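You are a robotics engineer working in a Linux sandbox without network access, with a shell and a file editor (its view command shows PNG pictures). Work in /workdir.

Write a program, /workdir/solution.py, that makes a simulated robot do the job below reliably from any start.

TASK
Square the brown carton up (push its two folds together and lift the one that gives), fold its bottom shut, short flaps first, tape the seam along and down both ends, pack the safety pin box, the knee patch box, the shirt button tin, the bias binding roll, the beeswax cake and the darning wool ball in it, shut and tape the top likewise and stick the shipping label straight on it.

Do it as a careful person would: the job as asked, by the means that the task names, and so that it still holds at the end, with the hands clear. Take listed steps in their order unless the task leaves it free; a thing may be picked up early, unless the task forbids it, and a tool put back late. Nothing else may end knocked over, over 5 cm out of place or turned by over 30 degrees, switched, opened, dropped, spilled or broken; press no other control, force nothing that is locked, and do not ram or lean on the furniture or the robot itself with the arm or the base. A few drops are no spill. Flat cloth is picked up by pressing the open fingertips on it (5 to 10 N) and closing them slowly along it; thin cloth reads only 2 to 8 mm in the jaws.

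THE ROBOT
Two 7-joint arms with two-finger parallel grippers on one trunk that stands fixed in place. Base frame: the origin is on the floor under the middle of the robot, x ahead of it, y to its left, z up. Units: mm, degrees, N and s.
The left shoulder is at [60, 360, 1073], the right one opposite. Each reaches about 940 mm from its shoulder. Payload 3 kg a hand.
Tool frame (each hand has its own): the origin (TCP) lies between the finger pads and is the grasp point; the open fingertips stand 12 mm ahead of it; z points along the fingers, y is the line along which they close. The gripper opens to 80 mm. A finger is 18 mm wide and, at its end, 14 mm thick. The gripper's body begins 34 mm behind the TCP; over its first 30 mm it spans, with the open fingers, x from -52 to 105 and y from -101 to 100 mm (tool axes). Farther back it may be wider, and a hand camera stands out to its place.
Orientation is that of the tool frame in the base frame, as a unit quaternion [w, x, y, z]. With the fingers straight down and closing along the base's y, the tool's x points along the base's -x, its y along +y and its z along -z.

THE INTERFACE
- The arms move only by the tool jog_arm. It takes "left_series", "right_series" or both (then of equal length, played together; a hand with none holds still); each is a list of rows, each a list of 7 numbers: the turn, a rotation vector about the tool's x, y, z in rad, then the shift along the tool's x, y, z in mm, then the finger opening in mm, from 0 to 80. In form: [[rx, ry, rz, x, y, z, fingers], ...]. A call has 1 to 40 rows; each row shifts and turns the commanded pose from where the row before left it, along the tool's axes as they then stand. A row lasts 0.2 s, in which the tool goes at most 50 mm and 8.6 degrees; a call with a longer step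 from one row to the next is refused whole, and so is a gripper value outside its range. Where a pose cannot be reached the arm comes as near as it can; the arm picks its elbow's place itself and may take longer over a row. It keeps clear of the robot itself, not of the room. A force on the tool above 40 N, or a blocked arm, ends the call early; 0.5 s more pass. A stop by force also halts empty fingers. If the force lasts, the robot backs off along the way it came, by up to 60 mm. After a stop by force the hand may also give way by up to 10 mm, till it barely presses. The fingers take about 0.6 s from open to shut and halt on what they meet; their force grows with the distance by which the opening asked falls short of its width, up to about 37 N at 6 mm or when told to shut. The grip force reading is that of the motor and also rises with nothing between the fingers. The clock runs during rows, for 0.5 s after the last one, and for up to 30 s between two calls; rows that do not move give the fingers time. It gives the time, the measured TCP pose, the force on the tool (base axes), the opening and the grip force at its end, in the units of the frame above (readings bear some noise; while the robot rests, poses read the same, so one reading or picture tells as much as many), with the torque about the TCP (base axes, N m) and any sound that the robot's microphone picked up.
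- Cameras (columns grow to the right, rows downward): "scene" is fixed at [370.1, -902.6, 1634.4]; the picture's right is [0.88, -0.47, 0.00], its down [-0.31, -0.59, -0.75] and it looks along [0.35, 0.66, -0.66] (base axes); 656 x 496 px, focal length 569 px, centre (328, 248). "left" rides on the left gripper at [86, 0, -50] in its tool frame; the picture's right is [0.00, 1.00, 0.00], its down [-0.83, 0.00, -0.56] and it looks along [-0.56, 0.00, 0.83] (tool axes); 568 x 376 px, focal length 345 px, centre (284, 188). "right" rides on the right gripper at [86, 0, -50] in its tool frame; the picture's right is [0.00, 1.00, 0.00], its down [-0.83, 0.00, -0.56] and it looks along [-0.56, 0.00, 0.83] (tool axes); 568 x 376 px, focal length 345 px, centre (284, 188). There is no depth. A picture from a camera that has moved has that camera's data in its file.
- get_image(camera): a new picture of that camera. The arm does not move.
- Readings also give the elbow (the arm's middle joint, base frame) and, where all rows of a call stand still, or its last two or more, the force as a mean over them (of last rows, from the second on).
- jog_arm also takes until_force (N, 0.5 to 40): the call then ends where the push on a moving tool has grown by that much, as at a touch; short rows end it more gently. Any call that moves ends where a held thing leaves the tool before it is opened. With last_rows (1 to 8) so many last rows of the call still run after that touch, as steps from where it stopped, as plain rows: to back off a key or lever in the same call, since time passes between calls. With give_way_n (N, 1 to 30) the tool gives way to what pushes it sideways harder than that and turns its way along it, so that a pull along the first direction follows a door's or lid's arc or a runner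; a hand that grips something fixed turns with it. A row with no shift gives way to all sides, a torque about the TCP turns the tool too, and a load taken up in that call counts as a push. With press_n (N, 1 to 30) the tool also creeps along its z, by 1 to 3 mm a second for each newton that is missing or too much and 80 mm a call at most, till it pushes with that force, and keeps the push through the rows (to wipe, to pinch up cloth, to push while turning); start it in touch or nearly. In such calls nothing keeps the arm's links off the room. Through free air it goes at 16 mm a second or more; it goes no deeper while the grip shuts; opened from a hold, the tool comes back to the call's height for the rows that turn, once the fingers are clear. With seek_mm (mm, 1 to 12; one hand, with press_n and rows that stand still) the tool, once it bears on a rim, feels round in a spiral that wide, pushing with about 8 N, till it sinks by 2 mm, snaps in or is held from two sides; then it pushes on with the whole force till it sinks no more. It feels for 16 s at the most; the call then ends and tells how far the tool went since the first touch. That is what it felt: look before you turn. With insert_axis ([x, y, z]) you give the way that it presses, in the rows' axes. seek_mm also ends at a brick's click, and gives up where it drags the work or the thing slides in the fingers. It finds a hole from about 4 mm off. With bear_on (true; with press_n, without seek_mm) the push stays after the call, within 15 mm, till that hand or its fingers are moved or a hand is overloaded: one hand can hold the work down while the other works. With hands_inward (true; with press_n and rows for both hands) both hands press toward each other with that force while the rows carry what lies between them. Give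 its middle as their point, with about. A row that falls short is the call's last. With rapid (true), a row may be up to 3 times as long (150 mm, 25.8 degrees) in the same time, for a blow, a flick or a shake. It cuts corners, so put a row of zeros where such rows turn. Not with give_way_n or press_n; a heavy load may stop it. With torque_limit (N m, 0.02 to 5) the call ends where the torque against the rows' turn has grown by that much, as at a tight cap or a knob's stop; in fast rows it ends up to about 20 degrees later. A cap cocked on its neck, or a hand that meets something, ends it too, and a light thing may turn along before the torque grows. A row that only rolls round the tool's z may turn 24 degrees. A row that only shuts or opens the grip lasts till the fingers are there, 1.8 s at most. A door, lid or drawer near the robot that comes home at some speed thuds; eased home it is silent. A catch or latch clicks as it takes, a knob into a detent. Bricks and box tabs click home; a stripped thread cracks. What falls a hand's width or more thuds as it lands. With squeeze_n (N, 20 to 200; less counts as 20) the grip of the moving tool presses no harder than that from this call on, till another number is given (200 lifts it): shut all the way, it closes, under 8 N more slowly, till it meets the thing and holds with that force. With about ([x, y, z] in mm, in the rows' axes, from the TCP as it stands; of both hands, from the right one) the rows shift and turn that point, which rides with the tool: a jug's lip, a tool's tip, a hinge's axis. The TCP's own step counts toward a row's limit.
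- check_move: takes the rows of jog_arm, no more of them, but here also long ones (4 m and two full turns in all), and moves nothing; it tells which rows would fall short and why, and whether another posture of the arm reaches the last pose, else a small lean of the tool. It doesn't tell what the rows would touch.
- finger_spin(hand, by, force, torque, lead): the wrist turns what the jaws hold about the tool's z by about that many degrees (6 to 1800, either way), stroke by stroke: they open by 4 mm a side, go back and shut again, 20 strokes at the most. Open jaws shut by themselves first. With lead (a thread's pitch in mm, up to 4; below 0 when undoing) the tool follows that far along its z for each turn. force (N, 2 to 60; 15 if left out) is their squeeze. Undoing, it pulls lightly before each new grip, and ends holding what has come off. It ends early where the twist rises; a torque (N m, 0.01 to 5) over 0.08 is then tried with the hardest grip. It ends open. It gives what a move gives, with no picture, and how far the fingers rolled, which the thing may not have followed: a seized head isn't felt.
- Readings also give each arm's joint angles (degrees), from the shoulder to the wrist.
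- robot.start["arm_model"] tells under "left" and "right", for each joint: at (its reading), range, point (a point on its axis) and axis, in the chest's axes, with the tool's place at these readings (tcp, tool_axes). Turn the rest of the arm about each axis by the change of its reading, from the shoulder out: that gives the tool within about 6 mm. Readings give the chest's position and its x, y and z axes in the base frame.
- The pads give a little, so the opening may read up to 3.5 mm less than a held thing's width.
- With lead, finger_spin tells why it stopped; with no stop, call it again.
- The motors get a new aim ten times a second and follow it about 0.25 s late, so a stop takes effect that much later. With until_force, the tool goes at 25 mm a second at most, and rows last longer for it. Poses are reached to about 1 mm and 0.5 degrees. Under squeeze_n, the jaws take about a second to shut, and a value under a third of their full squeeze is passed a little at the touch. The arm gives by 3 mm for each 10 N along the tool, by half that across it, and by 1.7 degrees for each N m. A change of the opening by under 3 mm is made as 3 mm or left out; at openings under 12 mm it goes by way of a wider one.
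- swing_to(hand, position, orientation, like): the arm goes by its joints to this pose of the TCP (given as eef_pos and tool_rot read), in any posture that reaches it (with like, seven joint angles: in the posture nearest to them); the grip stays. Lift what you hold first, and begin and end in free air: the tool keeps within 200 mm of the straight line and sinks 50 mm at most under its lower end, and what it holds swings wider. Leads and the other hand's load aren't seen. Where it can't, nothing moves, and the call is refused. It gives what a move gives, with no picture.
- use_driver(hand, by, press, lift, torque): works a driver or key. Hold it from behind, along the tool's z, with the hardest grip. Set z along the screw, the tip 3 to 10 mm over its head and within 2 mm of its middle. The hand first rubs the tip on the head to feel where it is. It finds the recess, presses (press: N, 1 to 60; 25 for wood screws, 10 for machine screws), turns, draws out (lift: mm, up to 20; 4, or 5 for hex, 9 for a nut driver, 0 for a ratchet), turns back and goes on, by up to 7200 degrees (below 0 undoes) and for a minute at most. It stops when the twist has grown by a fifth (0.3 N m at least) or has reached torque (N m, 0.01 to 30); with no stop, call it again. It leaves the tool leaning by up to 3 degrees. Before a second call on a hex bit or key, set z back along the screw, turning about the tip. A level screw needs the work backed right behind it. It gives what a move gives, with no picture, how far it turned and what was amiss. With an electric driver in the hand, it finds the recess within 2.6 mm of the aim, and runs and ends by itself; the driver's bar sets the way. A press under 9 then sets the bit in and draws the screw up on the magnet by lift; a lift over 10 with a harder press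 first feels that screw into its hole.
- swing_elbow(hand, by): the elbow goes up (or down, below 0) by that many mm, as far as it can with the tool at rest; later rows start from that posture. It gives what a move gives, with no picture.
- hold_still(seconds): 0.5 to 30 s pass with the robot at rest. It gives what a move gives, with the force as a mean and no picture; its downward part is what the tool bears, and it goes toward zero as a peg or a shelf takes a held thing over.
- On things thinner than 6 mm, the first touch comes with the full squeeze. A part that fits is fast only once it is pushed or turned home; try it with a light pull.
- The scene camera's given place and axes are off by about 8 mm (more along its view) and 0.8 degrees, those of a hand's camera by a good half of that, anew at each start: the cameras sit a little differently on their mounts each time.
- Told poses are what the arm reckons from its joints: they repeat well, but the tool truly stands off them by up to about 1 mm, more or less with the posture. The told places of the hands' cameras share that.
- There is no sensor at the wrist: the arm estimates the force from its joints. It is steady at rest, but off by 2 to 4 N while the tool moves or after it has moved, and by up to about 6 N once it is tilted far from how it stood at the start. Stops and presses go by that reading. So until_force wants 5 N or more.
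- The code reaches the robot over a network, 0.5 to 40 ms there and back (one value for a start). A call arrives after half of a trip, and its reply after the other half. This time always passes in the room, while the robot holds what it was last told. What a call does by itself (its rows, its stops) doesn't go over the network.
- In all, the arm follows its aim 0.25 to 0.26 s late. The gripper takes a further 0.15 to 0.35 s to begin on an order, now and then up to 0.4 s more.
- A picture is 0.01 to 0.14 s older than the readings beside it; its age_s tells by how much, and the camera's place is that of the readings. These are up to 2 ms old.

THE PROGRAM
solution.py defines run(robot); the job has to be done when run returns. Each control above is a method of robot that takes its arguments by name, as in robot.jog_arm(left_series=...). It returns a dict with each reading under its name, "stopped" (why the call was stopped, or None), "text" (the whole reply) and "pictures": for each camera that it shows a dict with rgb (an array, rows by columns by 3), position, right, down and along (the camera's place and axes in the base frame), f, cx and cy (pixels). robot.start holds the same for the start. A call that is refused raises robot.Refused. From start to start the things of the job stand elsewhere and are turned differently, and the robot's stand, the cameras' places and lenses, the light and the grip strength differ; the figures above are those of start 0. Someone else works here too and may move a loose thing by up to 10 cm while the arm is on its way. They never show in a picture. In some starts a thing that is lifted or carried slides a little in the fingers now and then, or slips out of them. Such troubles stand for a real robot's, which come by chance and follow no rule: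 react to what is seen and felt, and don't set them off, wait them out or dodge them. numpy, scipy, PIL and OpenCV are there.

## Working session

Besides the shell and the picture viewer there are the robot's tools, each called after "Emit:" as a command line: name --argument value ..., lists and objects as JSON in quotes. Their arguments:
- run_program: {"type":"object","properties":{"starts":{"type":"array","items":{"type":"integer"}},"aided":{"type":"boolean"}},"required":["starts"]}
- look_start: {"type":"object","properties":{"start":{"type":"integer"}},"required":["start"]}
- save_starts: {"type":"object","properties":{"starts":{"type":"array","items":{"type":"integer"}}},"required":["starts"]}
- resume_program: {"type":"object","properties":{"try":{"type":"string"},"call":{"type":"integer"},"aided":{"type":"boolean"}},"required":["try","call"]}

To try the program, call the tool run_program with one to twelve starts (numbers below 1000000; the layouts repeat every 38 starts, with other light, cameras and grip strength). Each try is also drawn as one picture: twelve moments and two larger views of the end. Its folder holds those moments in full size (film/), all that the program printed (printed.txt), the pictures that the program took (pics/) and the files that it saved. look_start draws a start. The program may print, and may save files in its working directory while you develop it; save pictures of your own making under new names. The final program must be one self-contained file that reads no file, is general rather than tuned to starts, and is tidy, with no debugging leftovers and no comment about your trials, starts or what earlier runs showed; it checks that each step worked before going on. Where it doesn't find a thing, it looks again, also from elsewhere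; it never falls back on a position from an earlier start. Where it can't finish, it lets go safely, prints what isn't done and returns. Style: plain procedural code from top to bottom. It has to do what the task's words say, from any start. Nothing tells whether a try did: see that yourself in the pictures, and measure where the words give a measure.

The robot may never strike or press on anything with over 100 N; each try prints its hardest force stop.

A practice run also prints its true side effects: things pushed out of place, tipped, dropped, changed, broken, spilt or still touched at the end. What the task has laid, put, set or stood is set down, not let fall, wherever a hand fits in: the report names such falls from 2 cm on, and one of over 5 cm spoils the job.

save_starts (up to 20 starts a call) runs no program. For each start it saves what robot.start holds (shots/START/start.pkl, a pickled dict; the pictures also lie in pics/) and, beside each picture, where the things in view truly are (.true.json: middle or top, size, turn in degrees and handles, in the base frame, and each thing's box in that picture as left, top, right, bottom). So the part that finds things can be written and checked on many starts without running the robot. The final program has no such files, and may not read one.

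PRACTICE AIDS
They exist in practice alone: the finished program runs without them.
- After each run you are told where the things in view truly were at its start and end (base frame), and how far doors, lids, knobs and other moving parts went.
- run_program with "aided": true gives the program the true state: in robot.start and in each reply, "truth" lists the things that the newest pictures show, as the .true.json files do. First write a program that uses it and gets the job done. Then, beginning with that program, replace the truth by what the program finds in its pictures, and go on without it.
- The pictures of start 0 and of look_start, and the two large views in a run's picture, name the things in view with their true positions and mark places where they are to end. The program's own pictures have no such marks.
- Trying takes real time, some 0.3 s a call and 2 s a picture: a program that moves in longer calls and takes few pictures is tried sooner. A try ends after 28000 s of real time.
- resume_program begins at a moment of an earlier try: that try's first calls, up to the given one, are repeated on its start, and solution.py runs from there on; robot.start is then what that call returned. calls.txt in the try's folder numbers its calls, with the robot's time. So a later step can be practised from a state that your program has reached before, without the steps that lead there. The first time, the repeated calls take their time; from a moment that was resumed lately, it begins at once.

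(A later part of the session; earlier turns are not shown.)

View /tmp/m1.png

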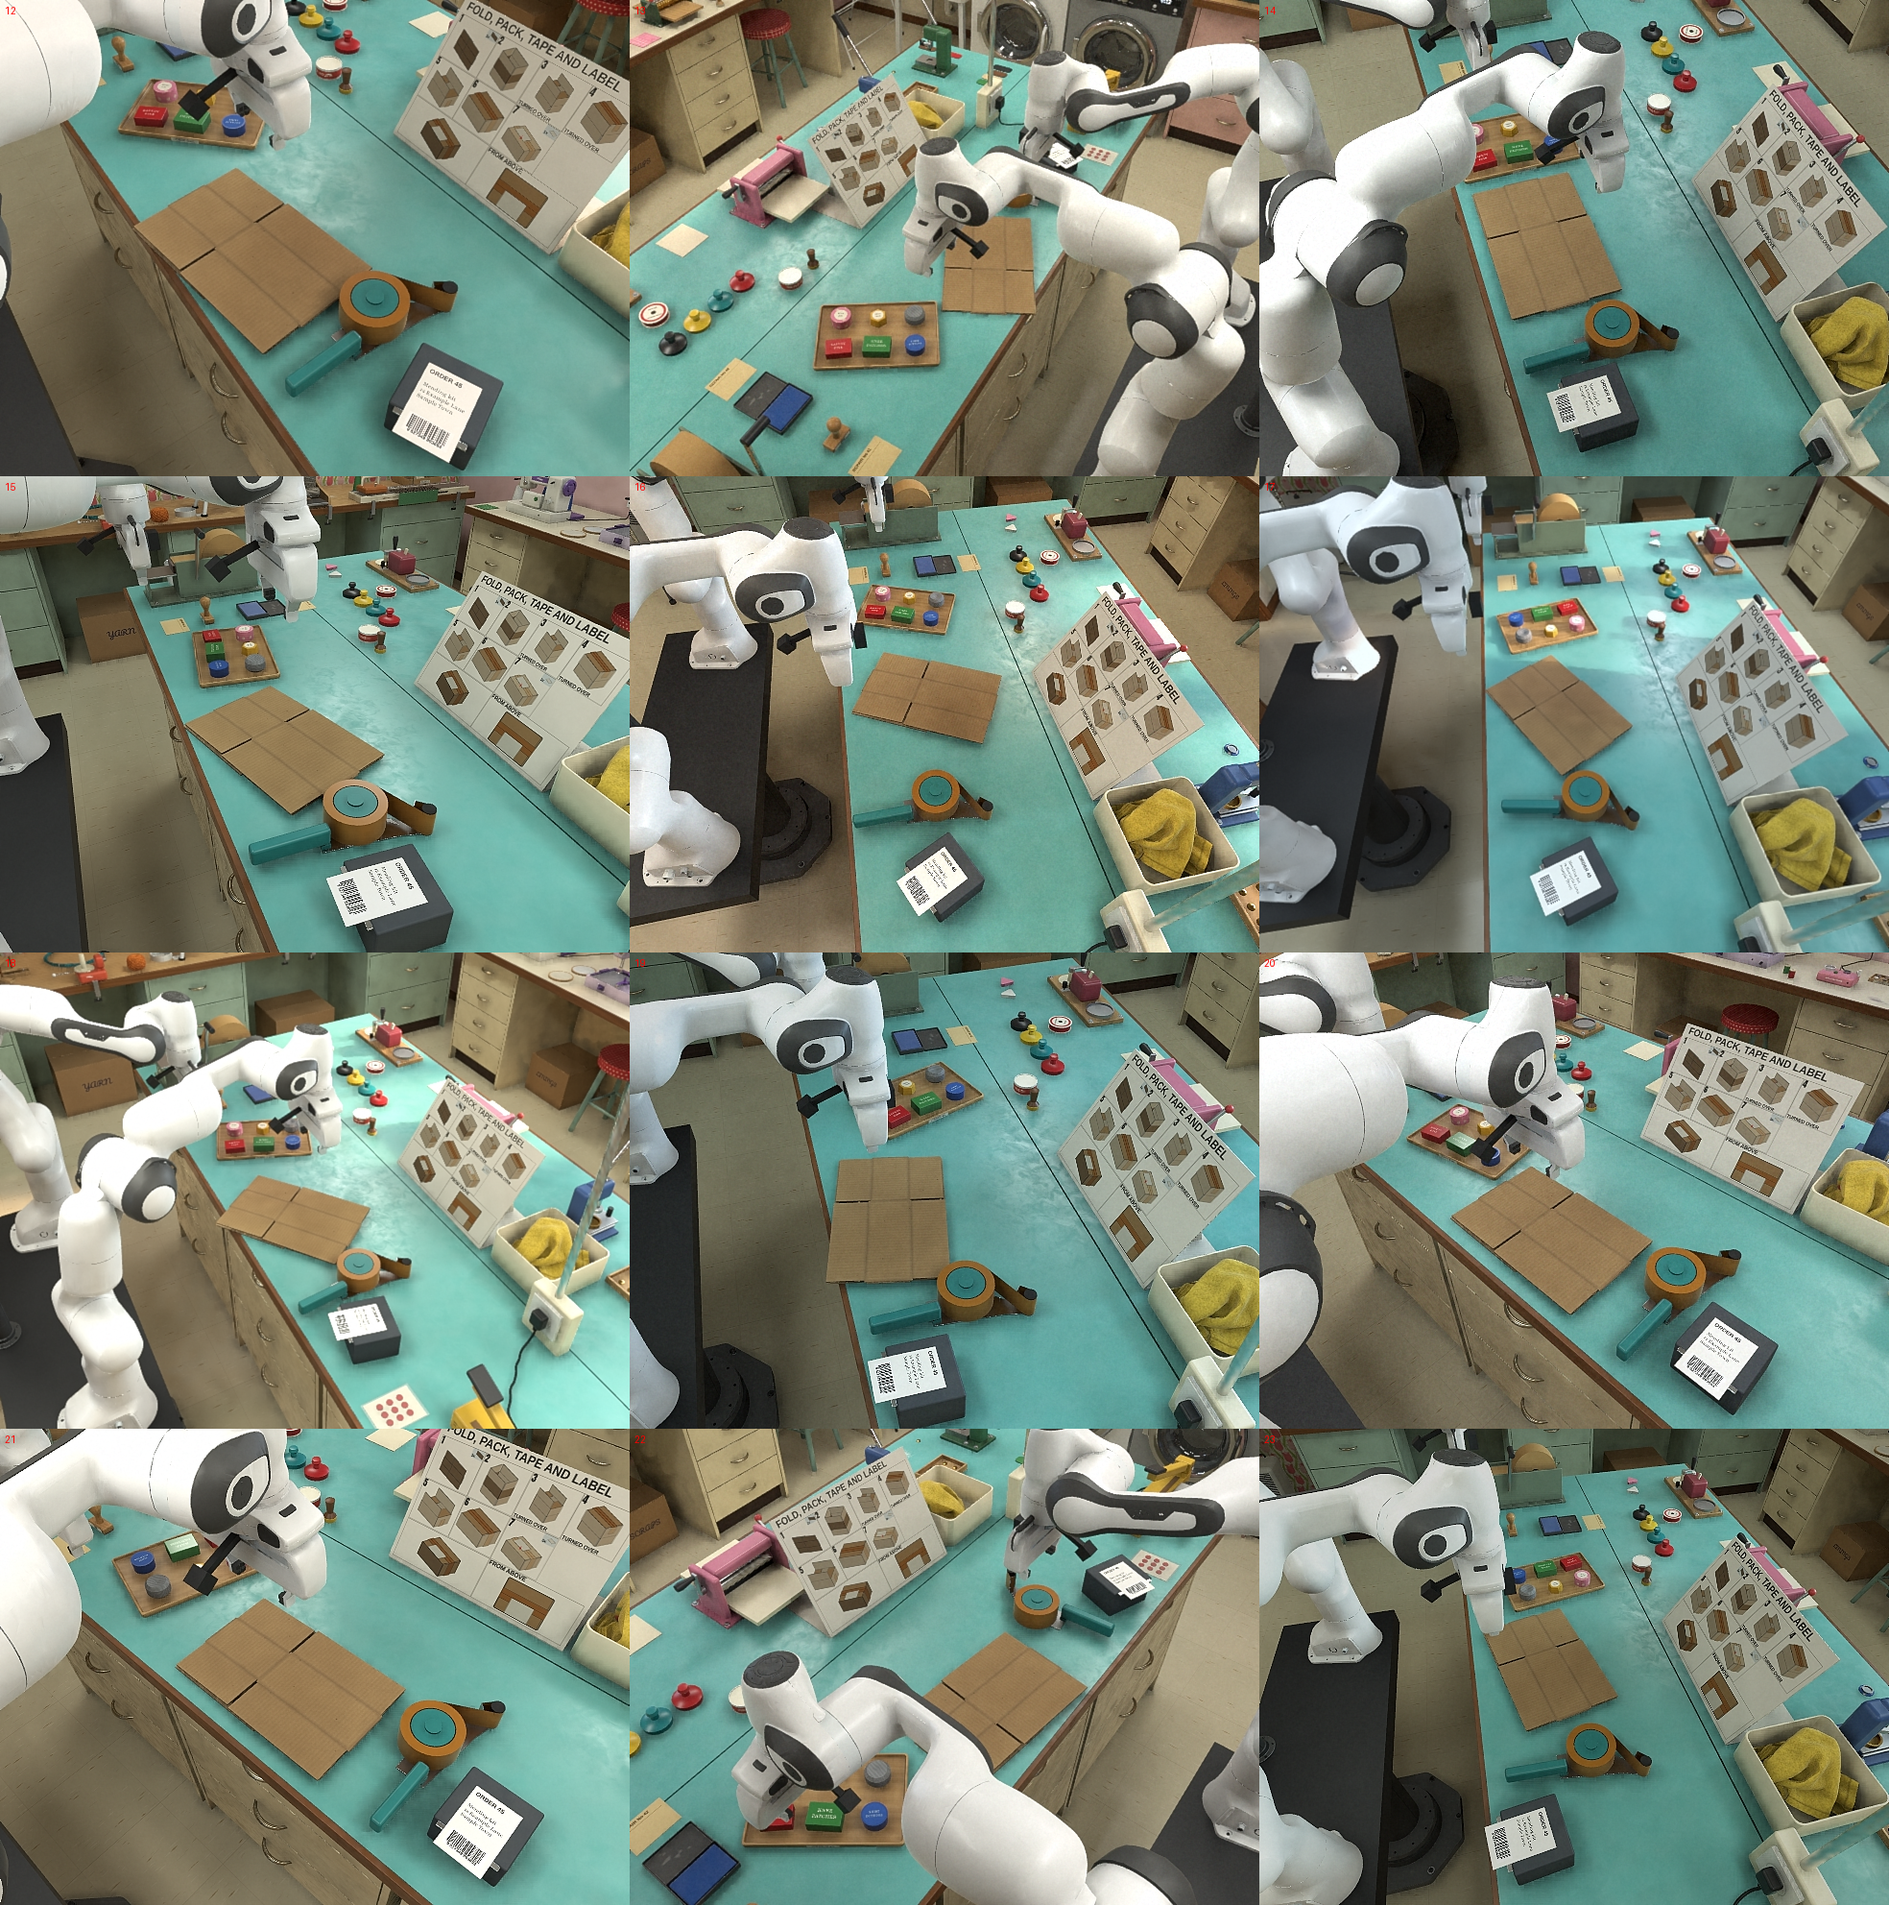

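```bash
cd /workdir; python3 -c "
import json,pickle
names=set()
for s in range(10,38):
    th={}
    for c in ['scene','left','right']:
        for t in json.load(open(f'shots/{s}/pics/000_{c}.true.json'))['things']: th[t['name']]=t
    names|=set(th)
    st=pickle.load(open(f'shots/{s}/start.pkl','rb'))
    c=th.get('brown carton',{}); l=th.get('shipping label',{}); tr=th.get('order tray',{}); k=th.get('knee patch box',{})
    print(s,c.get('centre'),c.get('yaw'),'| L',l.get('centre'),l.get('yaw'),'| K',k.get('centre'),k.get('yaw'),  st['left_eef_pos'],st['right_eef_pos'])
print(names)
for s in [2,9]:
  th={}
  for c in ['scene','left','right']:
    for t in json.load(open(f'shots/{s}/pics/000_{c}.true.json'))['things']: th[t['name']]=t
  for n,t in th.items():
    if 'carton' in n: print({a:b for a,b in t.items() if a!='box'})
"

```

```text
10 None None | L [559.0, -489.0, 955.0] -72.0 | K [634.0, 349.0, 898.0] 162.0 [437.6, 269.4, 1177.9] [532.9, -92.5, 1219.2]
11 [731.0, 75.0, 882.0] -90.0 | L [604.0, -435.0, 955.0] -89.0 | K [707.0, 355.0, 898.0] 5.0 [524.1, 446.2, 1207.9] [606.9, -114.2, 1172.7]
12 None None | L [589.0, -507.0, 955.0] -67.0 | K [644.0, 296.0, 898.0] -49.0 [499.5, 392.6, 1133.3] [586.2, -96.5, 1156.0]
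13 [554.0, 33.0, 882.0] -63.0 | L [582.0, -505.0, 955.0] -111.0 | K [681.0, 371.0, 898.0] -151.0 [549.4, 293.5, 1201.8] [514.0, -128.7, 1193.5]
14 [535.0, 40.0, 882.0] -90.0 | L [484.0, -460.0, 955.0] -90.0 | K [555.0, 239.0, 898.0] -4.0 [478.8, 276.9, 1162.9] [616.5, -107.1, 1164.7]
15 [578.0, 26.0, 882.0] -72.0 | L [567.0, -488.0, 955.0] -97.0 | K [579.0, 367.0, 898.0] -104.0 [418.9, 297.7, 1160.1] [581.1, -127.4, 1224.6]
16 [604.0, -55.0, 882.0] -28.0 | L [585.0, -606.0, 955.0] -65.0 | K [645.0, 244.0, 898.0] -26.0 [604.3, 331.4, 1180.9] [481.1, -220.9, 1184.9]
17 [690.0, -13.0, 882.0] -60.0 | L [687.0, -560.0, 955.0] -73.0 | K [730.0, 333.0, 898.0] -172.0 [568.2, 313.5, 1207.3] [539.9, -131.5, 1224.3]
18 [595.0, -21.0, 882.0] -54.0 | L [577.0, -530.0, 955.0] -103.0 | K [701.0, 258.0, 898.0] -26.0 [472.5, 214.1, 1170.5] [645.4, -184.7, 1217.8]
19 [625.0, -80.0, 882.0] -104.0 | L [541.0, -574.0, 955.0] -93.0 | K [784.0, 192.0, 898.0] 15.0 [533.5, 221.0, 1122.5] [566.7, -223.4, 1188.4]
20 [635.0, -60.0, 882.0] -90.0 | L [584.0, -560.0, 955.0] -90.0 | K [683.0, 228.0, 898.0] -83.0 [512.2, 216.3, 1137.7] [567.6, -181.5, 1142.1]
21 [685.0, -110.0, 882.0] -90.0 | L [634.0, -610.0, 955.0] -90.0 | K [787.0, 239.0, 898.0] 159.0 [519.9, 158.9, 1137.1] [618.7, -220.0, 1204.5]
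22 None None | L [510.0, -637.0, 955.0] -111.0 | K [669.0, 248.0, 898.0] -146.0 [606.0, 305.0, 1130.2] [579.6, -297.1, 1202.4]
23 [605.0, 81.0, 882.0] -79.0 | L [488.0, -450.0, 955.0] -84.0 | K [692.0, 391.0, 898.0] -174.0 [492.3, 449.1, 1222.9] [507.0, -107.5, 1194.5]
24 [680.0, 0.0, 882.0] -74.0 | L [670.0, -535.0, 955.0] -91.0 | K [744.0, 374.0, 898.0] 150.0 [561.6, 313.7, 1178.8] [512.4, -186.8, 1167.9]
25 None None | L [542.0, -578.0, 955.0] -92.0 | K [685.0, 272.0, 898.0] 170.0 [583.7, 295.1, 1130.5] [588.2, -221.3, 1158.2]
26 [703.0, -57.0, 882.0] -80.0 | L None None | K [836.0, 305.0, 898.0] -172.0 [582.1, 297.5, 1126.3] [666.7, -200.3, 1131.5]
27 [685.0, -60.0, 882.0] -90.0 | L [634.0, -560.0, 955.0] -90.0 | K [865.0, 228.0, 898.0] 74.0 [599.8, 320.7, 1172.4] [555.3, -183.4, 1215.3]
28 [708.0, -118.0, 882.0] -69.0 | L [625.0, -626.0, 955.0] -78.0 | K [827.0, 165.0, 898.0] -15.0 [563.2, 236.6, 1160.2] [580.0, -262.5, 1180.2]
29 [645.0, 76.0, 882.0] -78.0 | L [600.0, -431.0, 955.0] -111.0 | K [754.0, 411.0, 898.0] -176.0 [404.8, 356.8, 1139.8] [606.9, -96.9, 1201.1]
30 [589.0, -96.0, 882.0] -88.0 | L [485.0, -593.0, 955.0] -92.0 | K [618.0, 213.0, 898.0] -1.0 [535.7, 241.9, 1218.1] [560.6, -278.1, 1154.9]
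31 [635.0, -110.0, 882.0] -90.0 | L [584.0, -610.0, 955.0] -90.0 | K [671.0, 183.0, 898.0] -97.0 [560.7, 205.1, 1118.5] [623.8, -260.7, 1186.5]
32 [585.0, 40.0, 882.0] -90.0 | L [534.0, -460.0, 955.0] -90.0 | K [589.0, 350.0, 898.0] -19.0 [520.2, 439.4, 1209.7] [595.0, -139.4, 1223.4]
33 None None | L [462.0, -503.0, 955.0] -103.0 | K [606.0, 338.0, 898.0] 7.0 [536.8, 348.8, 1137.0] [523.2, -142.2, 1157.5]
34 [707.0, -126.0, 882.0] -100.0 | L [641.0, -643.0, 955.0] -74.0 | K [748.0, 92.0, 898.0] -2.0 [497.3, 179.5, 1124.4] [605.7, -343.1, 1165.4]
35 [650.0, 2.0, 882.0] -89.0 | L [543.0, -463.0, 955.0] -87.0 | K [641.0, 349.0, 898.0] 87.0 [503.8, 416.1, 1133.3] [623.4, -105.6, 1151.0]
36 [535.0, 40.0, 882.0] -90.0 | L [484.0, -460.0, 955.0] -90.0 | K [579.0, 268.0, 898.0] 6.0 [453.5, 285.0, 1213.5] [579.1, -102.8, 1147.3]
37 [735.0, -60.0, 882.0] -90.0 | L [684.0, -560.0, 955.0] -90.0 | K [834.0, 280.0, 898.0] -92.0 [578.9, 258.4, 1121.3] [655.4, -177.8, 1211.0]
{'brown carton left top flap', 'beeswax cake', 'brown carton back top flap', 'gummed tape dispenser lever', 'order tray', 'brown carton left bottom flap', 'brown carton front top flap', 'brown carton right bottom flap', 'brown carton inside', 'teal tape gun', 'brown carton front bottom flap', 'brown carton right wall', 'ink pad', 'brown carton left wall', 'shipping label', 'brown carton right top flap', 'shirt button tin', 'bias binding roll', 'rubber stamp', 'brown carton back bottom flap', 'repair ticket', 'brown carton back wall', 'darning wool ball', 'safety pin box', 'brown carton', 'knee patch box'}
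{'name': 'brown carton', 'centre': [535.0, -10.0, 882.0], 'size': [220.0, 91.0, 4.0], 'yaw': -90.0, 'tilt': 0, 'foot_top_z': [880.0, 883.0]}
{'name': 'brown carton inside', 'top': [495.0, -10.0, 958.0], 'size': [208.0, 138.0], 'yaw': -90.0}
{'name': 'brown carton back wall', 'centre': [535.0, -160.0, 891.0], 'moves': 'turns', 'axis': [-1.0, 0.0, 0.0], 'pivot': [535.0, -270.0, 889.0], 'now': 178.0, 'shut_open': [90.0, 0.0]}
{'name': 'brown carton back bottom flap', 'centre': [451.0, -160.0, 891.0], 'handles': [[421.0, -196.0, 891.0]], 'moves': 'turns', 'axis': [0.0, -1.0, 0.0], 'pivot': [489.0, -160.0, 891.0], 'now': 0.0, 'shut_open': [90.0, 0.0]}
{'name': 'brown carton left wall', 'centre': [535.0, 25.0, 888.0], 'moves': 'turns', 'axis': [-1.0, 0.0, 0.0], 'pivot': [535.0, -50.0, 889.0], 'now': 2.0, 'shut_open': [90.0, 0.0]}
{'name': 'brown carton front bottom flap', 'centre': [451.0, -10.0, 882.0], 'handles': [[421.0, 26.0, 882.0]], 'moves': 'turns', 'axis': [0.0, 1.0, 0.0], 'pivot': [489.0, -10.0, 882.0], 'now': 0.0, 'shut_open': [90.0, 0.0]}
{'name': 'brown carton', 'centre': [550.0, -35.0, 882.0], 'size': [220.0, 91.0, 4.0], 'yaw': 30.0, 'tilt': 0, 'foot_top_z': [880.0, 883.0]}
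{'name': 'brown carton inside', 'top': [569.0, -69.0, 958.0], 'size': [208.0, 138.0], 'yaw': 30.0}
{'name': 'brown carton left bottom flap', 'centre': [559.0, -122.0, 888.0], 'handles': [[595.0, -135.0, 889.0]], 'moves': 'turns', 'axis': [0.87, 0.5, 0.03], 'pivot': [540.0, -89.0, 888.0], 'now': 0.0, 'shut_open': [90.0, 0.0]}
{'name': 'brown carton front bottom flap', 'centre': [591.0, -108.0, 882.0], 'handles': [[575.0, -151.0, 882.0]], 'moves': 'turns', 'axis': [-0.87, -0.5, 0.0], 'pivot': [572.0, -74.0, 882.0], 'now': 0.0, 'shut_open': [90.0, 0.0]}
{'name': 'brown carton left wall', 'centre': [519.0, -52.0, 888.0], 'moves': 'turns', 'axis': [0.5, -0.87, 0.0], 'pivot': [584.0, -15.0, 889.0], 'now': 2.0, 'shut_open': [90.0, 0.0]}
{'name': 'brown carton back bottom flap', 'centre': [721.0, -33.0, 891.0], 'handles': [[767.0, -41.0, 891.0]], 'moves': 'turns', 'axis': [0.87, 0.5, 0.0], 'pivot': [702.0, 0.0, 891.0], 'now': 0.0, 'shut_open': [90.0, 0.0]}
```

Emit:
look_start --start 2

```text
time_s: 0.0
left_eef_pos: [500.9, 349.9, 1120.3]
left_tool_rot: [0.0, 0.001, 1.0, 0.001]
left_ft_force: [0.0, 0.0, 0.0]
left_ft_torque: [0.0, 0.0, 0.0]
left_finger_gap: 79.9
left_finger_force: 0.1
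left_joint angles: [1.0, -20.5, 0.3, 133.0, 0.0, 67.5, 1.2]
left_elbow: [26.0, 360.0, 1397.9]
right_eef_pos: [508.2, -85.1, 1222.7]
right_tool_rot: [0.0, 0.0, 1.0, 0.0]
right_ft_force: [0.0, 0.0, 0.0]
right_ft_torque: [0.0, 0.0, 0.0]
right_finger_gap: 79.9
right_finger_force: 0.0
right_joint angles: [25.5, -6.5, 5.7, 103.7, 0.6, 82.8, 31.0]
right_elbow: [97.8, -333.1, 1396.0]
chest position: [0.0, 0.2, 1073.0]
chest axes: [[1.0, 0.0, 0.0], [0.0, 1.0, 0.0], [0.0, 0.0, 1.0]]
pictures: runs/003_start2/pics/000_scene.png, runs/003_start2/pics/000_right.png, runs/003_start2/pics/000_left.png
```

View /workdir/runs/003_start2/pics/000_scene.png

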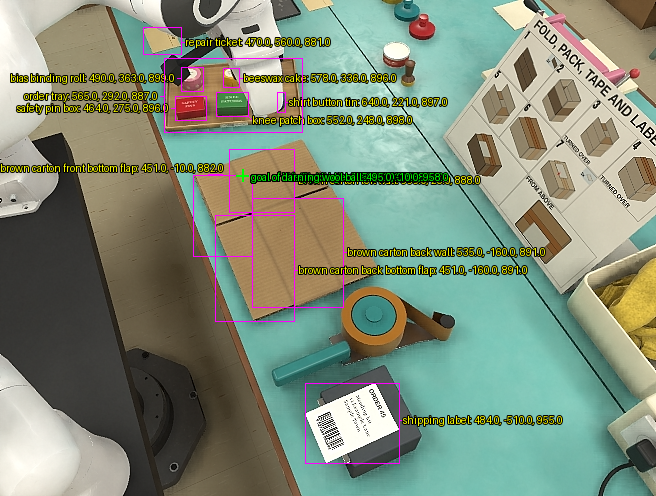

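```bash
cd /workdir; python3 -c "
import json,pickle
seen={}
for s in range(38):
    for c in ['scene','left','right']:
        for t in json.load(open(f'shots/{s}/pics/000_{c}.true.json'))['things']:
            if 'tape gun' in t['name'] or 'gummed' in t['name']: print(s,c,t)
            if s in (7,14,20,21,27,31,32,36,37,11) and 'carton' in t['name']: seen.setdefault(t['name'],(s,t))
for k,v in seen.items(): print(v)
"

```

```text
1 scene {'name': 'teal tape gun', 'centre': [651.0, -435.0, 909.0], 'size': [307.0, 125.0, 58.0], 'yaw': 2.0, 'tilt': 0, 'foot_top_z': [880.0, 938.0], 'handles': [[558.0, -455.0, 909.0]], 'box': [236, 332, 399, 409]}
1 left {'name': 'teal tape gun', 'centre': [651.0, -435.0, 909.0], 'size': [307.0, 125.0, 58.0], 'yaw': 2.0, 'tilt': 0, 'foot_top_z': [880.0, 938.0], 'handles': [[558.0, -455.0, 909.0]]}
1 right {'name': 'teal tape gun', 'centre': [651.0, -435.0, 909.0], 'size': [307.0, 125.0, 58.0], 'yaw': 2.0, 'tilt': 0, 'foot_top_z': [880.0, 938.0], 'handles': [[558.0, -455.0, 909.0]], 'box': [46, 69, 186, 297]}
3 scene {'name': 'teal tape gun', 'centre': [751.0, -334.0, 909.0], 'size': [307.0, 125.0, 58.0], 'yaw': -5.0, 'tilt': 0, 'foot_top_z': [880.0, 938.0], 'handles': [[657.0, -343.0, 909.0]], 'box': [404, 113, 502, 195]}
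3 left {'name': 'teal tape gun', 'centre': [751.0, -334.0, 909.0], 'size': [307.0, 125.0, 58.0], 'yaw': -5.0, 'tilt': 0, 'foot_top_z': [880.0, 938.0], 'handles': [[657.0, -343.0, 909.0]]}
3 right {'name': 'teal tape gun', 'centre': [751.0, -334.0, 909.0], 'size': [307.0, 125.0, 58.0], 'yaw': -5.0, 'tilt': 0, 'foot_top_z': [880.0, 938.0], 'handles': [[657.0, -343.0, 909.0]], 'box': [32, 129, 165, 336]}
7 scene {'name': 'teal tape gun', 'centre': [710.0, -369.0, 909.0], 'size': [307.0, 125.0, 58.0], 'yaw': 0.0, 'tilt': 0, 'foot_top_z': [880.0, 938.0], 'handles': [[616.0, -387.0, 909.0]], 'box': [347, 121, 467, 180]}
7 left {'name': 'teal tape gun', 'centre': [710.0, -369.0, 909.0], 'size': [307.0, 125.0, 58.0], 'yaw': 0.0, 'tilt': 0, 'foot_top_z': [880.0, 938.0], 'handles': [[616.0, -387.0, 909.0]]}
7 right {'name': 'teal tape gun', 'centre': [710.0, -369.0, 909.0], 'size': [307.0, 125.0, 58.0], 'yaw': 0.0, 'tilt': 0, 'foot_top_z': [880.0, 938.0], 'handles': [[616.0, -387.0, 909.0]], 'box': [0, 5, 162, 283]}
8 scene {'name': 'teal tape gun', 'centre': [729.0, -338.0, 909.0], 'size': [307.0, 125.0, 58.0], 'yaw': 7.0, 'tilt': 0, 'foot_top_z': [880.0, 938.0], 'handles': [[638.0, -367.0, 909.0]], 'box': [287, 313, 422, 396]}
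8 left {'name': 'teal tape gun', 'centre': [729.0, -338.0, 909.0], 'size': [307.0, 125.0, 58.0], 'yaw': 7.0, 'tilt': 0, 'foot_top_z': [880.0, 938.0], 'handles': [[638.0, -367.0, 909.0]]}
8 right {'name': 'teal tape gun', 'centre': [729.0, -338.0, 909.0], 'size': [307.0, 125.0, 58.0], 'yaw': 7.0, 'tilt': 0, 'foot_top_z': [880.0, 938.0], 'handles': [[638.0, -367.0, 909.0]], 'box': [0, 117, 162, 310]}
9 scene {'name': 'teal tape gun', 'centre': [546.0, -435.0, 909.0], 'size': [307.0, 125.0, 58.0], 'yaw': -3.0, 'tilt': 0, 'foot_top_z': [880.0, 938.0], 'handles': [[452.0, -447.0, 909.0]], 'box': [231, 288, 423, 384]}
9 left {'name': 'teal tape gun', 'centre': [546.0, -435.0, 909.0], 'size': [307.0, 125.0, 58.0], 'yaw': -3.0, 'tilt': 0, 'foot_top_z': [880.0, 938.0], 'handles': [[452.0, -447.0, 909.0]]}
9 right {'name': 'teal tape gun', 'centre': [546.0, -435.0, 909.0], 'size': [307.0, 125.0, 58.0], 'yaw': -3.0, 'tilt': 0, 'foot_top_z': [880.0, 938.0], 'handles': [[452.0, -447.0, 909.0]], 'box': [0, 0, 130, 167]}
11 scene {'name': 'teal tape gun', 'centre': [701.0, -276.0, 909.0], 'size': [307.0, 125.0, 58.0], 'yaw': -1.0, 'tilt': 0, 'foot_top_z': [880.0, 938.0], 'handles': [[607.0, -291.0, 909.0]], 'box': [350, 119, 450, 192]}
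11 left {'name': 'teal tape gun', 'centre': [701.0, -276.0, 909.0], 'size': [307.0, 125.0, 58.0], 'yaw': -1.0, 'tilt': 0, 'foot_top_z': [880.0, 938.0], 'handles': [[607.0, -291.0, 909.0]]}
11 right {'name': 'teal tape gun', 'centre': [701.0, -276.0, 909.0], 'size': [307.0, 125.0, 58.0], 'yaw': -1.0, 'tilt': 0, 'foot_top_z': [880.0, 938.0], 'handles': [[607.0, -291.0, 909.0]], 'box': [55, 0, 205, 281]}
15 scene {'name': 'teal tape gun', 'centre': [596.0, -318.0, 909.0], 'size': [307.0, 125.0, 58.0], 'yaw': -4.0, 'tilt': 0, 'foot_top_z': [880.0, 938.0], 'handles': [[502.0, -329.0, 909.0]], 'box': [259, 316, 455, 405]}
15 left {'name': 'teal tape gun', 'centre': [596.0, -318.0, 909.0], 'size': [307.0, 125.0, 58.0], 'yaw': -4.0, 'tilt': 0, 'foot_top_z': [880.0, 938.0], 'handles': [[502.0, -329.0, 909.0]]}
15 right {'name': 'teal tape gun', 'centre': [596.0, -318.0, 909.0], 'size': [307.0, 125.0, 58.0], 'yaw': -4.0, 'tilt': 0, 'foot_top_z': [880.0, 938.0], 'handles': [[502.0, -329.0, 909.0]], 'box': [47, 0, 172, 196]}
16 scene {'name': 'gummed tape dispenser lever', 'centre': [655.0, 672.0, 1066.0], 'handles': [[660.0, 658.0, 1100.0]], 'moves': 'turns', 'axis': [0.0, -1.0, 0.0], 'pivot': [640.0, 686.0, 950.0], 'now': -0.0, 'shut_open': [0.0, 65.0], 'box': [262, 7, 268, 55]}
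16 left {'name': 'gummed tape dispenser lever', 'centre': [655.0, 672.0, 1066.0], 'handles': [[660.0, 658.0, 1100.0]], 'moves': 'turns', 'axis': [0.0, -1.0, 0.0], 'pivot': [640.0, 686.0, 950.0], 'now': -0.0, 'shut_open': [0.0, 65.0]}
16 right {'name': 'gummed tape dispenser lever', 'centre': [655.0, 672.0, 1066.0], 'handles': [[660.0, 658.0, 1100.0]], 'moves': 'turns', 'axis': [0.0, -1.0, 0.0], 'pivot': [640.0, 686.0, 950.0], 'now': -0.0, 'shut_open': [0.0, 65.0]}
18 scene {'name': 'teal tape gun', 'centre': [647.0, -373.0, 909.0], 'size': [307.0, 125.0, 58.0], 'yaw': 5.0, 'tilt': 0, 'foot_top_z': [880.0, 938.0], 'handles': [[555.0, -398.0, 909.0]], 'box': [310, 308, 429, 377]}
18 left {'name': 'teal tape gun', 'centre': [647.0, -373.0, 909.0], 'size': [307.0, 125.0, 58.0], 'yaw': 5.0, 'tilt': 0, 'foot_top_z': [880.0, 938.0], 'handles': [[555.0, -398.0, 909.0]]}
18 right {'name': 'teal tape gun', 'centre': [647.0, -373.0, 909.0], 'size': [307.0, 125.0, 58.0], 'yaw': 5.0, 'tilt': 0, 'foot_top_z': [880.0, 938.0], 'handles': [[555.0, -398.0, 909.0]], 'box': [42, 0, 180, 198]}
22 scene {'name': 'teal tape gun', 'centre': [621.0, -479.0, 909.0], 'size': [307.0, 125.0, 58.0], 'yaw': 4.0, 'tilt': 0, 'foot_top_z': [880.0, 938.0], 'handles': [[529.0, -502.0, 909.0]], 'box': [392, 146, 506, 217]}
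22 left {'name': 'teal tape gun', 'centre': [621.0, -479.0, 909.0], 'size': [307.0, 125.0, 58.0], 'yaw': 4.0, 'tilt': 0, 'foot_top_z': [880.0, 938.0], 'handles': [[529.0, -502.0, 909.0]]}
22 right {'name': 'teal tape gun', 'centre': [621.0, -479.0, 909.0], 'size': [307.0, 125.0, 58.0], 'yaw': 4.0, 'tilt': 0, 'foot_top_z': [880.0, 938.0], 'handles': [[529.0, -502.0, 909.0]], 'box': [21, 0, 180, 237]}
23 scene {'name': 'teal tape gun', 'centre': [629.0, -293.0, 909.0], 'size': [307.0, 125.0, 58.0], 'yaw': -3.0, 'tilt': 0, 'foot_top_z': [880.0, 938.0], 'handles': [[535.0, -306.0, 909.0]], 'box': [256, 306, 409, 369]}
23 left {'name': 'teal tape gun', 'centre': [629.0, -293.0, 909.0], 'size': [307.0, 125.0, 58.0], 'yaw': -3.0, 'tilt': 0, 'foot_top_z': [880.0, 938.0], 'handles': [[535.0, -306.0, 909.0]]}
23 right {'name': 'teal tape gun', 'centre': [629.0, -293.0, 909.0], 'size': [307.0, 125.0, 58.0], 'yaw': -3.0, 'tilt': 0, 'foot_top_z': [880.0, 938.0], 'handles': [[535.0, -306.0, 909.0]], 'box': [36, 28, 181, 288]}
26 scene {'name': 'teal tape gun', 'centre': [710.0, -419.0, 909.0], 'size': [307.0, 125.0, 58.0], 'yaw': 0.0, 'tilt': 0, 'foot_top_z': [880.0, 938.0], 'handles': [[616.0, -437.0, 909.0]], 'box': [433, 143, 555, 240]}
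26 left {'name': 'teal tape gun', 'centre': [710.0, -419.0, 909.0], 'size': [307.0, 125.0, 58.0], 'yaw': 0.0, 'tilt': 0, 'foot_top_z': [880.0, 938.0], 'handles': [[616.0, -437.0, 909.0]]}
26 right {'name': 'teal tape gun', 'centre': [710.0, -419.0, 909.0], 'size': [307.0, 125.0, 58.0], 'yaw': 0.0, 'tilt': 0, 'foot_top_z': [880.0, 938.0], 'handles': [[616.0, -437.0, 909.0]], 'box': [0, 61, 125, 277]}
29 scene {'name': 'teal tape gun', 'centre': [715.0, -270.0, 909.0], 'size': [307.0, 125.0, 58.0], 'yaw': -1.0, 'tilt': 0, 'foot_top_z': [880.0, 938.0], 'handles': [[621.0, -285.0, 909.0]], 'box': [289, 111, 410, 169]}
29 left {'name': 'teal tape gun', 'centre': [715.0, -270.0, 909.0], 'size': [307.0, 125.0, 58.0], 'yaw': -1.0, 'tilt': 0, 'foot_top_z': [880.0, 938.0], 'handles': [[621.0, -285.0, 909.0]]}
29 right {'name': 'teal tape gun', 'centre': [715.0, -270.0, 909.0], 'size': [307.0, 125.0, 58.0], 'yaw': -1.0, 'tilt': 0, 'foot_top_z': [880.0, 938.0], 'handles': [[621.0, -285.0, 909.0]], 'box': [55, 5, 198, 270]}
30 scene {'name': 'teal tape gun', 'centre': [623.0, -423.0, 909.0], 'size': [307.0, 125.0, 58.0], 'yaw': -4.0, 'tilt': 0, 'foot_top_z': [880.0, 938.0], 'handles': [[528.0, -435.0, 909.0]], 'box': [368, 150, 462, 219]}
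30 left {'name': 'teal tape gun', 'centre': [623.0, -423.0, 909.0], 'size': [307.0, 125.0, 58.0], 'yaw': -4.0, 'tilt': 0, 'foot_top_z': [880.0, 938.0], 'handles': [[528.0, -435.0, 909.0]]}
30 right {'name': 'teal tape gun', 'centre': [623.0, -423.0, 909.0], 'size': [307.0, 125.0, 58.0], 'yaw': -4.0, 'tilt': 0, 'foot_top_z': [880.0, 938.0], 'handles': [[528.0, -435.0, 909.0]], 'box': [59, 0, 205, 272]}
33 scene {'name': 'teal tape gun', 'centre': [566.0, -326.0, 909.0], 'size': [307.0, 125.0, 58.0], 'yaw': -9.0, 'tilt': 0, 'foot_top_z': [880.0, 938.0], 'handles': [[471.0, -328.0, 909.0]], 'box': [264, 263, 463, 354]}
33 left {'name': 'teal tape gun', 'centre': [566.0, -326.0, 909.0], 'size': [307.0, 125.0, 58.0], 'yaw': -9.0, 'tilt': 0, 'foot_top_z': [880.0, 938.0], 'handles': [[471.0, -328.0, 909.0]]}
33 right {'name': 'teal tape gun', 'centre': [566.0, -326.0, 909.0], 'size': [307.0, 125.0, 58.0], 'yaw': -9.0, 'tilt': 0, 'foot_top_z': [880.0, 938.0], 'handles': [[471.0, -328.0, 909.0]], 'box': [10, 0, 160, 257]}
34 scene {'name': 'teal tape gun', 'centre': [774.0, -470.0, 909.0], 'size': [307.0, 125.0, 58.0], 'yaw': 1.0, 'tilt': 0, 'foot_top_z': [880.0, 938.0], 'handles': [[681.0, -489.0, 909.0]], 'box': [246, 112, 388, 168]}
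34 left {'name': 'teal tape gun', 'centre': [774.0, -470.0, 909.0], 'size': [307.0, 125.0, 58.0], 'yaw': 1.0, 'tilt': 0, 'foot_top_z': [880.0, 938.0], 'handles': [[681.0, -489.0, 909.0]]}
34 right {'name': 'teal tape gun', 'centre': [774.0, -470.0, 909.0], 'size': [307.0, 125.0, 58.0], 'yaw': 1.0, 'tilt': 0, 'foot_top_z': [880.0, 938.0], 'handles': [[681.0, -489.0, 909.0]], 'box': [105, 86, 234, 322]}
(7, {'name': 'brown carton', 'centre': [685.0, -10.0, 882.0], 'size': [220.0, 91.0, 4.0], 'yaw': -90.0, 'tilt': 0, 'foot_top_z': [880.0, 883.0], 'box': [335, 264, 382, 340]})
(7, {'name': 'brown carton inside', 'top': [645.0, -10.0, 958.0], 'size': [208.0, 138.0], 'yaw': -90.0})
(7, {'name': 'brown carton back bottom flap', 'centre': [601.0, -160.0, 891.0], 'handles': [[571.0, -195.0, 891.0]], 'moves': 'turns', 'axis': [0.0, -1.0, 0.0], 'pivot': [639.0, -160.0, 891.0], 'now': 0.0, 'shut_open': [90.0, 0.0], 'box': [400, 199, 453, 283]})
(7, {'name': 'brown carton back wall', 'centre': [685.0, -160.0, 891.0], 'moves': 'turns', 'axis': [-1.0, 0.0, 0.0], 'pivot': [685.0, -270.0, 889.0], 'now': 178.0, 'shut_open': [90.0, 0.0], 'box': [356, 189, 421, 275]})
(7, {'name': 'brown carton back top flap', 'centre': [769.0, -160.0, 891.0], 'handles': [[799.0, -160.0, 891.0]], 'moves': 'turns', 'axis': [0.0, 1.0, 0.0], 'pivot': [731.0, -160.0, 891.0], 'now': 0.0, 'shut_open': [90.0, 0.0], 'box': [324, 183, 382, 262]})
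(7, {'name': 'brown carton front bottom flap', 'centre': [601.0, -10.0, 882.0], 'handles': [[571.0, 26.0, 882.0]], 'moves': 'turns', 'axis': [0.0, 1.0, 0.0], 'pivot': [639.0, -10.0, 882.0], 'now': 0.0, 'shut_open': [90.0, 0.0], 'box': [381, 274, 435, 349]})
(7, {'name': 'brown carton left bottom flap', 'centre': [605.0, 25.0, 888.0], 'handles': [[575.0, 1.0, 889.0]], 'moves': 'turns', 'axis': [0.0, -1.0, 0.03], 'pivot': [643.0, 25.0, 888.0], 'now': 0.0, 'shut_open': [90.0, 0.0], 'box': [379, 275, 433, 348]})
(7, {'name': 'brown carton left wall', 'centre': [685.0, 25.0, 888.0], 'moves': 'turns', 'axis': [-1.0, 0.0, 0.0], 'pivot': [685.0, -50.0, 889.0], 'now': 2.0, 'shut_open': [90.0, 0.0], 'box': [337, 264, 397, 338]})
(14, {'name': 'brown carton right top flap', 'centre': [615.0, -145.0, 884.0], 'handles': [[645.0, -145.0, 884.0]], 'moves': 'turns', 'axis': [0.0, -1.0, 0.03], 'pivot': [577.0, -145.0, 884.0], 'now': -0.0, 'shut_open': [90.0, 0.0], 'box': [344, 302, 376, 312]})
(14, {'name': 'brown carton right wall', 'centre': [535.0, -145.0, 884.0], 'moves': 'turns', 'axis': [-1.0, 0.0, 0.0], 'pivot': [535.0, -70.0, 883.0], 'now': 2.0, 'shut_open': [90.0, 0.0], 'box': [301, 313, 342, 325]})
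(14, {'name': 'brown carton front top flap', 'centre': [619.0, 40.0, 882.0], 'handles': [[649.0, 40.0, 882.0]], 'moves': 'turns', 'axis': [0.0, -1.0, 0.0], 'pivot': [581.0, 40.0, 882.0], 'now': 0.0, 'shut_open': [90.0, 0.0], 'box': [311, 180, 342, 232]})
(20, {'name': 'brown carton right bottom flap', 'centre': [555.0, -245.0, 884.0], 'handles': [[525.0, -221.0, 884.0]], 'moves': 'turns', 'axis': [0.0, 1.0, -0.03], 'pivot': [593.0, -245.0, 884.0], 'now': -0.0, 'shut_open': [90.0, 0.0], 'box': [272, 335, 354, 378]})
(36, {'name': 'brown carton left top flap', 'centre': [615.0, 75.0, 888.0], 'handles': [[645.0, 75.0, 888.0]], 'moves': 'turns', 'axis': [0.0, 1.0, -0.03], 'pivot': [577.0, 75.0, 888.0], 'now': 0.0, 'shut_open': [90.0, 0.0], 'box': [296, 173, 348, 228]})
```

```bash
mkdir -p /workdir/dev && cd /workdir/dev && cat > lib0.py <<'EOF'
import math, json, pickle
import numpy as np
import cv2
from scipy.spatial.transform import Rotation as Rot, Slerp

S = {}
HANDS = ("left", "right")
CAM_AT = np.array([86.0, 0.0, -50.0])
CAM_AXES = np.array([[0, 1, 0], [-0.8265, 0, -0.5630], [-0.5630, 0, 0.8265]]).T
TABLE = 880.0
X, Y, Z = np.eye(3)

def vec(*a): return np.array(a, float)
def unit(v):
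    v = np.asarray(v, float); return v / np.linalg.norm(v)
def rot(axis, deg): return Rot.from_rotvec(unit(axis) * math.radians(deg)).as_matrix()
def quat(R):
    q = Rot.from_matrix(R).as_quat(); return [float(q[3]), float(q[0]), float(q[1]), float(q[2])]
def mat(q): return Rot.from_quat([q[1], q[2], q[3], q[0]]).as_matrix()
def tool(z, x):
    z = unit(z); x = np.asarray(x, float); x = unit(x - z * (x @ z))
    return np.column_stack([x, np.cross(z, x), z])
DOWN = tool(-Z, -X)

def begin(robot):
    S["robot"] = robot; S["r"] = robot.start
    S["grip"] = {h: 80.0 if robot.start[h + "_finger_gap"] > 75 else 0.0 for h in HANDS}
    S["cmd"] = {h: pose(h) for h in HANDS}
    S["n"] = 0
def pose(h):
    r = S["r"]; return np.array(r[h + "_eef_pos"], float), mat(r[h + "_tool_rot"])
def force(h): return np.array(S["r"][h + "_ft_force"], float)
def gap(h): return S["r"][h + "_finger_gap"]
def joints(h): return np.array(S["r"][h + "_joint angles"], float)

def densify(start, grip, way, mm, deg):
    out = []; p0, R0 = start
    for w in way:
        p1 = p0 if w[0] is None else np.asarray(w[0], float)
        R1 = R0 if len(w) < 2 or w[1] is None else w[1]
        grip = grip if len(w) < 3 or w[2] is None else w[2]
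        rv = Rot.from_matrix(R0.T @ R1).as_rotvec()
        n = max(1, math.ceil(np.linalg.norm(p1 - p0) / mm - 1e-6), math.ceil(math.degrees(np.linalg.norm(rv)) / deg - 1e-6))
        for i in range(1, n + 1):
            out.append((p0 + (p1 - p0) * i / n, R0 @ Rot.from_rotvec(rv * i / n).as_matrix(), grip))
        p0, R0 = p1, R1
    return out

def to_rows(start, poses):
    rows = []; p0, R0 = start
    for p, R, g in poses:
        rows.append([float(v) for v in (*Rot.from_matrix(R0.T @ R).as_rotvec(), *(R0.T @ (p - p0)), g)])
        p0, R0 = p, R
    return rows

def report(tag=""):
    r = S["r"]
    s = f"[{S['n']}] {tag} t={r['time_s']}"
    for h in HANDS:
        p, R = pose(h); pc, Rc = S["cmd"][h]
        e = math.degrees(np.linalg.norm(Rot.from_matrix(R.T @ Rc).as_rotvec()))
        s += f" |{h[0]} {p.round(1).tolist()} e={np.linalg.norm(p-pc):.1f}/{e:.1f} F={force(h).round(1).tolist()} g={gap(h)}"
    if r["stopped"]: s += f" STOP {r['stopped']}"
    for l in r["text"].split("\n"):
        if "sound" in l or "heard" in l: s += " " + l
    print(s)

def move(left=None, right=None, mm=40.0, deg=8.0, tag="", **kw):
    ways = {h: w for h, w in (("left", left), ("right", right)) if w}
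    paths = {h: densify(S["cmd"][h], S["grip"][h], w, mm, deg) for h, w in ways.items()}
    n = max(len(p) for p in paths.values())
    for h in paths: paths[h] += [paths[h][-1]] * (n - len(paths[h]))
    for i in range(0, n, 40):
        args = {h + "_series": to_rows(S["cmd"][h], paths[h][i:i + 40]) for h in paths}
        S["r"] = S["robot"].jog_arm(**args, **kw); S["n"] += 1
        for h in paths:
            p, R, g = paths[h][min(i + 39, n - 1)]
            S["cmd"][h] = (p, R); S["grip"][h] = g
        report(tag)
        if S["r"]["stopped"]:
            for h in paths: S["cmd"][h] = pose(h)
            break
    return S["r"]

def swing(h, p, R, like=None):
    kw = {} if like is None else {"like": [float(v) for v in like]}
    S["r"] = S["robot"].swing_to(hand=h, position=[float(v) for v in p], orientation=quat(R), **kw); S["n"] += 1
    S["cmd"][h] = (np.asarray(p, float), R); report("swing")
    return S["r"]

def picture(cam):
    r = S["robot"].get_image(camera=cam); S["n"] += 1
    S["lastpic"] = r
    return r["pictures"][cam]

def truth(r=None):
    r = r or S["r"]
    t = r.get("truth")
    if t is None: return {}
    if isinstance(t, dict): t = t.get("things", t)
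    return {x["name"]: x for x in t}

def view_pose(eye, target, down_hint):
    a = unit(np.asarray(target, float) - eye); d = np.asarray(down_hint, float); d = unit(d - a * (d @ a))
    C = np.column_stack([np.cross(d, a), d, a])
    R = C @ CAM_AXES.T
    U, _, V = np.linalg.svd(R); R = U @ V
    return np.asarray(eye, float) - R @ CAM_AT, R
EOF
cat > e1.py <<'EOF'
def run(robot):
    import os, sys
    print(os.getcwd(), os.listdir("."), [m for m in dir(robot) if not m.startswith("_")])
    begin(robot)
    print(robot.start.keys())
    print(robot.start.get("truth"))
    g = vec(710, -369, 909)
    r = move(right=[view_pose(g + vec(0, 0, 300), g, X)], left=[(vec(500, 300, 1200), DOWN)])
    print(r["text"]); print(r.keys())
    picture("right")
    print(S["lastpic"]["text"]); print(S["lastpic"].keys())
    move(right=[view_pose(g + vec(90, 10, 190), g + vec(90, 10, 0), X)]); picture("right")
    move(right=[view_pose(g + vec(-40, 10, 190), g + vec(-40, 10, 0), X)]); picture("right")
    move(right=[view_pose(g + vec(50, 150, 170), g + vec(50, 0, 0), X)]); picture("right")
    move(right=[view_pose(g + vec(50, -150, 200), g + vec(50, 0, 0), X)]); picture("right")
    l = vec(634, -510, 955)
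    move(right=[view_pose(l + vec(-150, 0, 150), l, X)]); picture("right")
    move(right=[view_pose(vec(780, -200, 1200), vec(1150, -150, 1050), Z)]); picture("right")
    picture("scene")
EOF
cat > /workdir/mk.sh <<'EOF'
#!/bin/bash
cd /workdir/dev; cat "$@" > /workdir/solution.py; python3 -m py_compile /workdir/solution.py && echo built
EOF
chmod +x /workdir/mk.sh; /workdir/mk.sh lib0.py e1.py
```

```text
built
```

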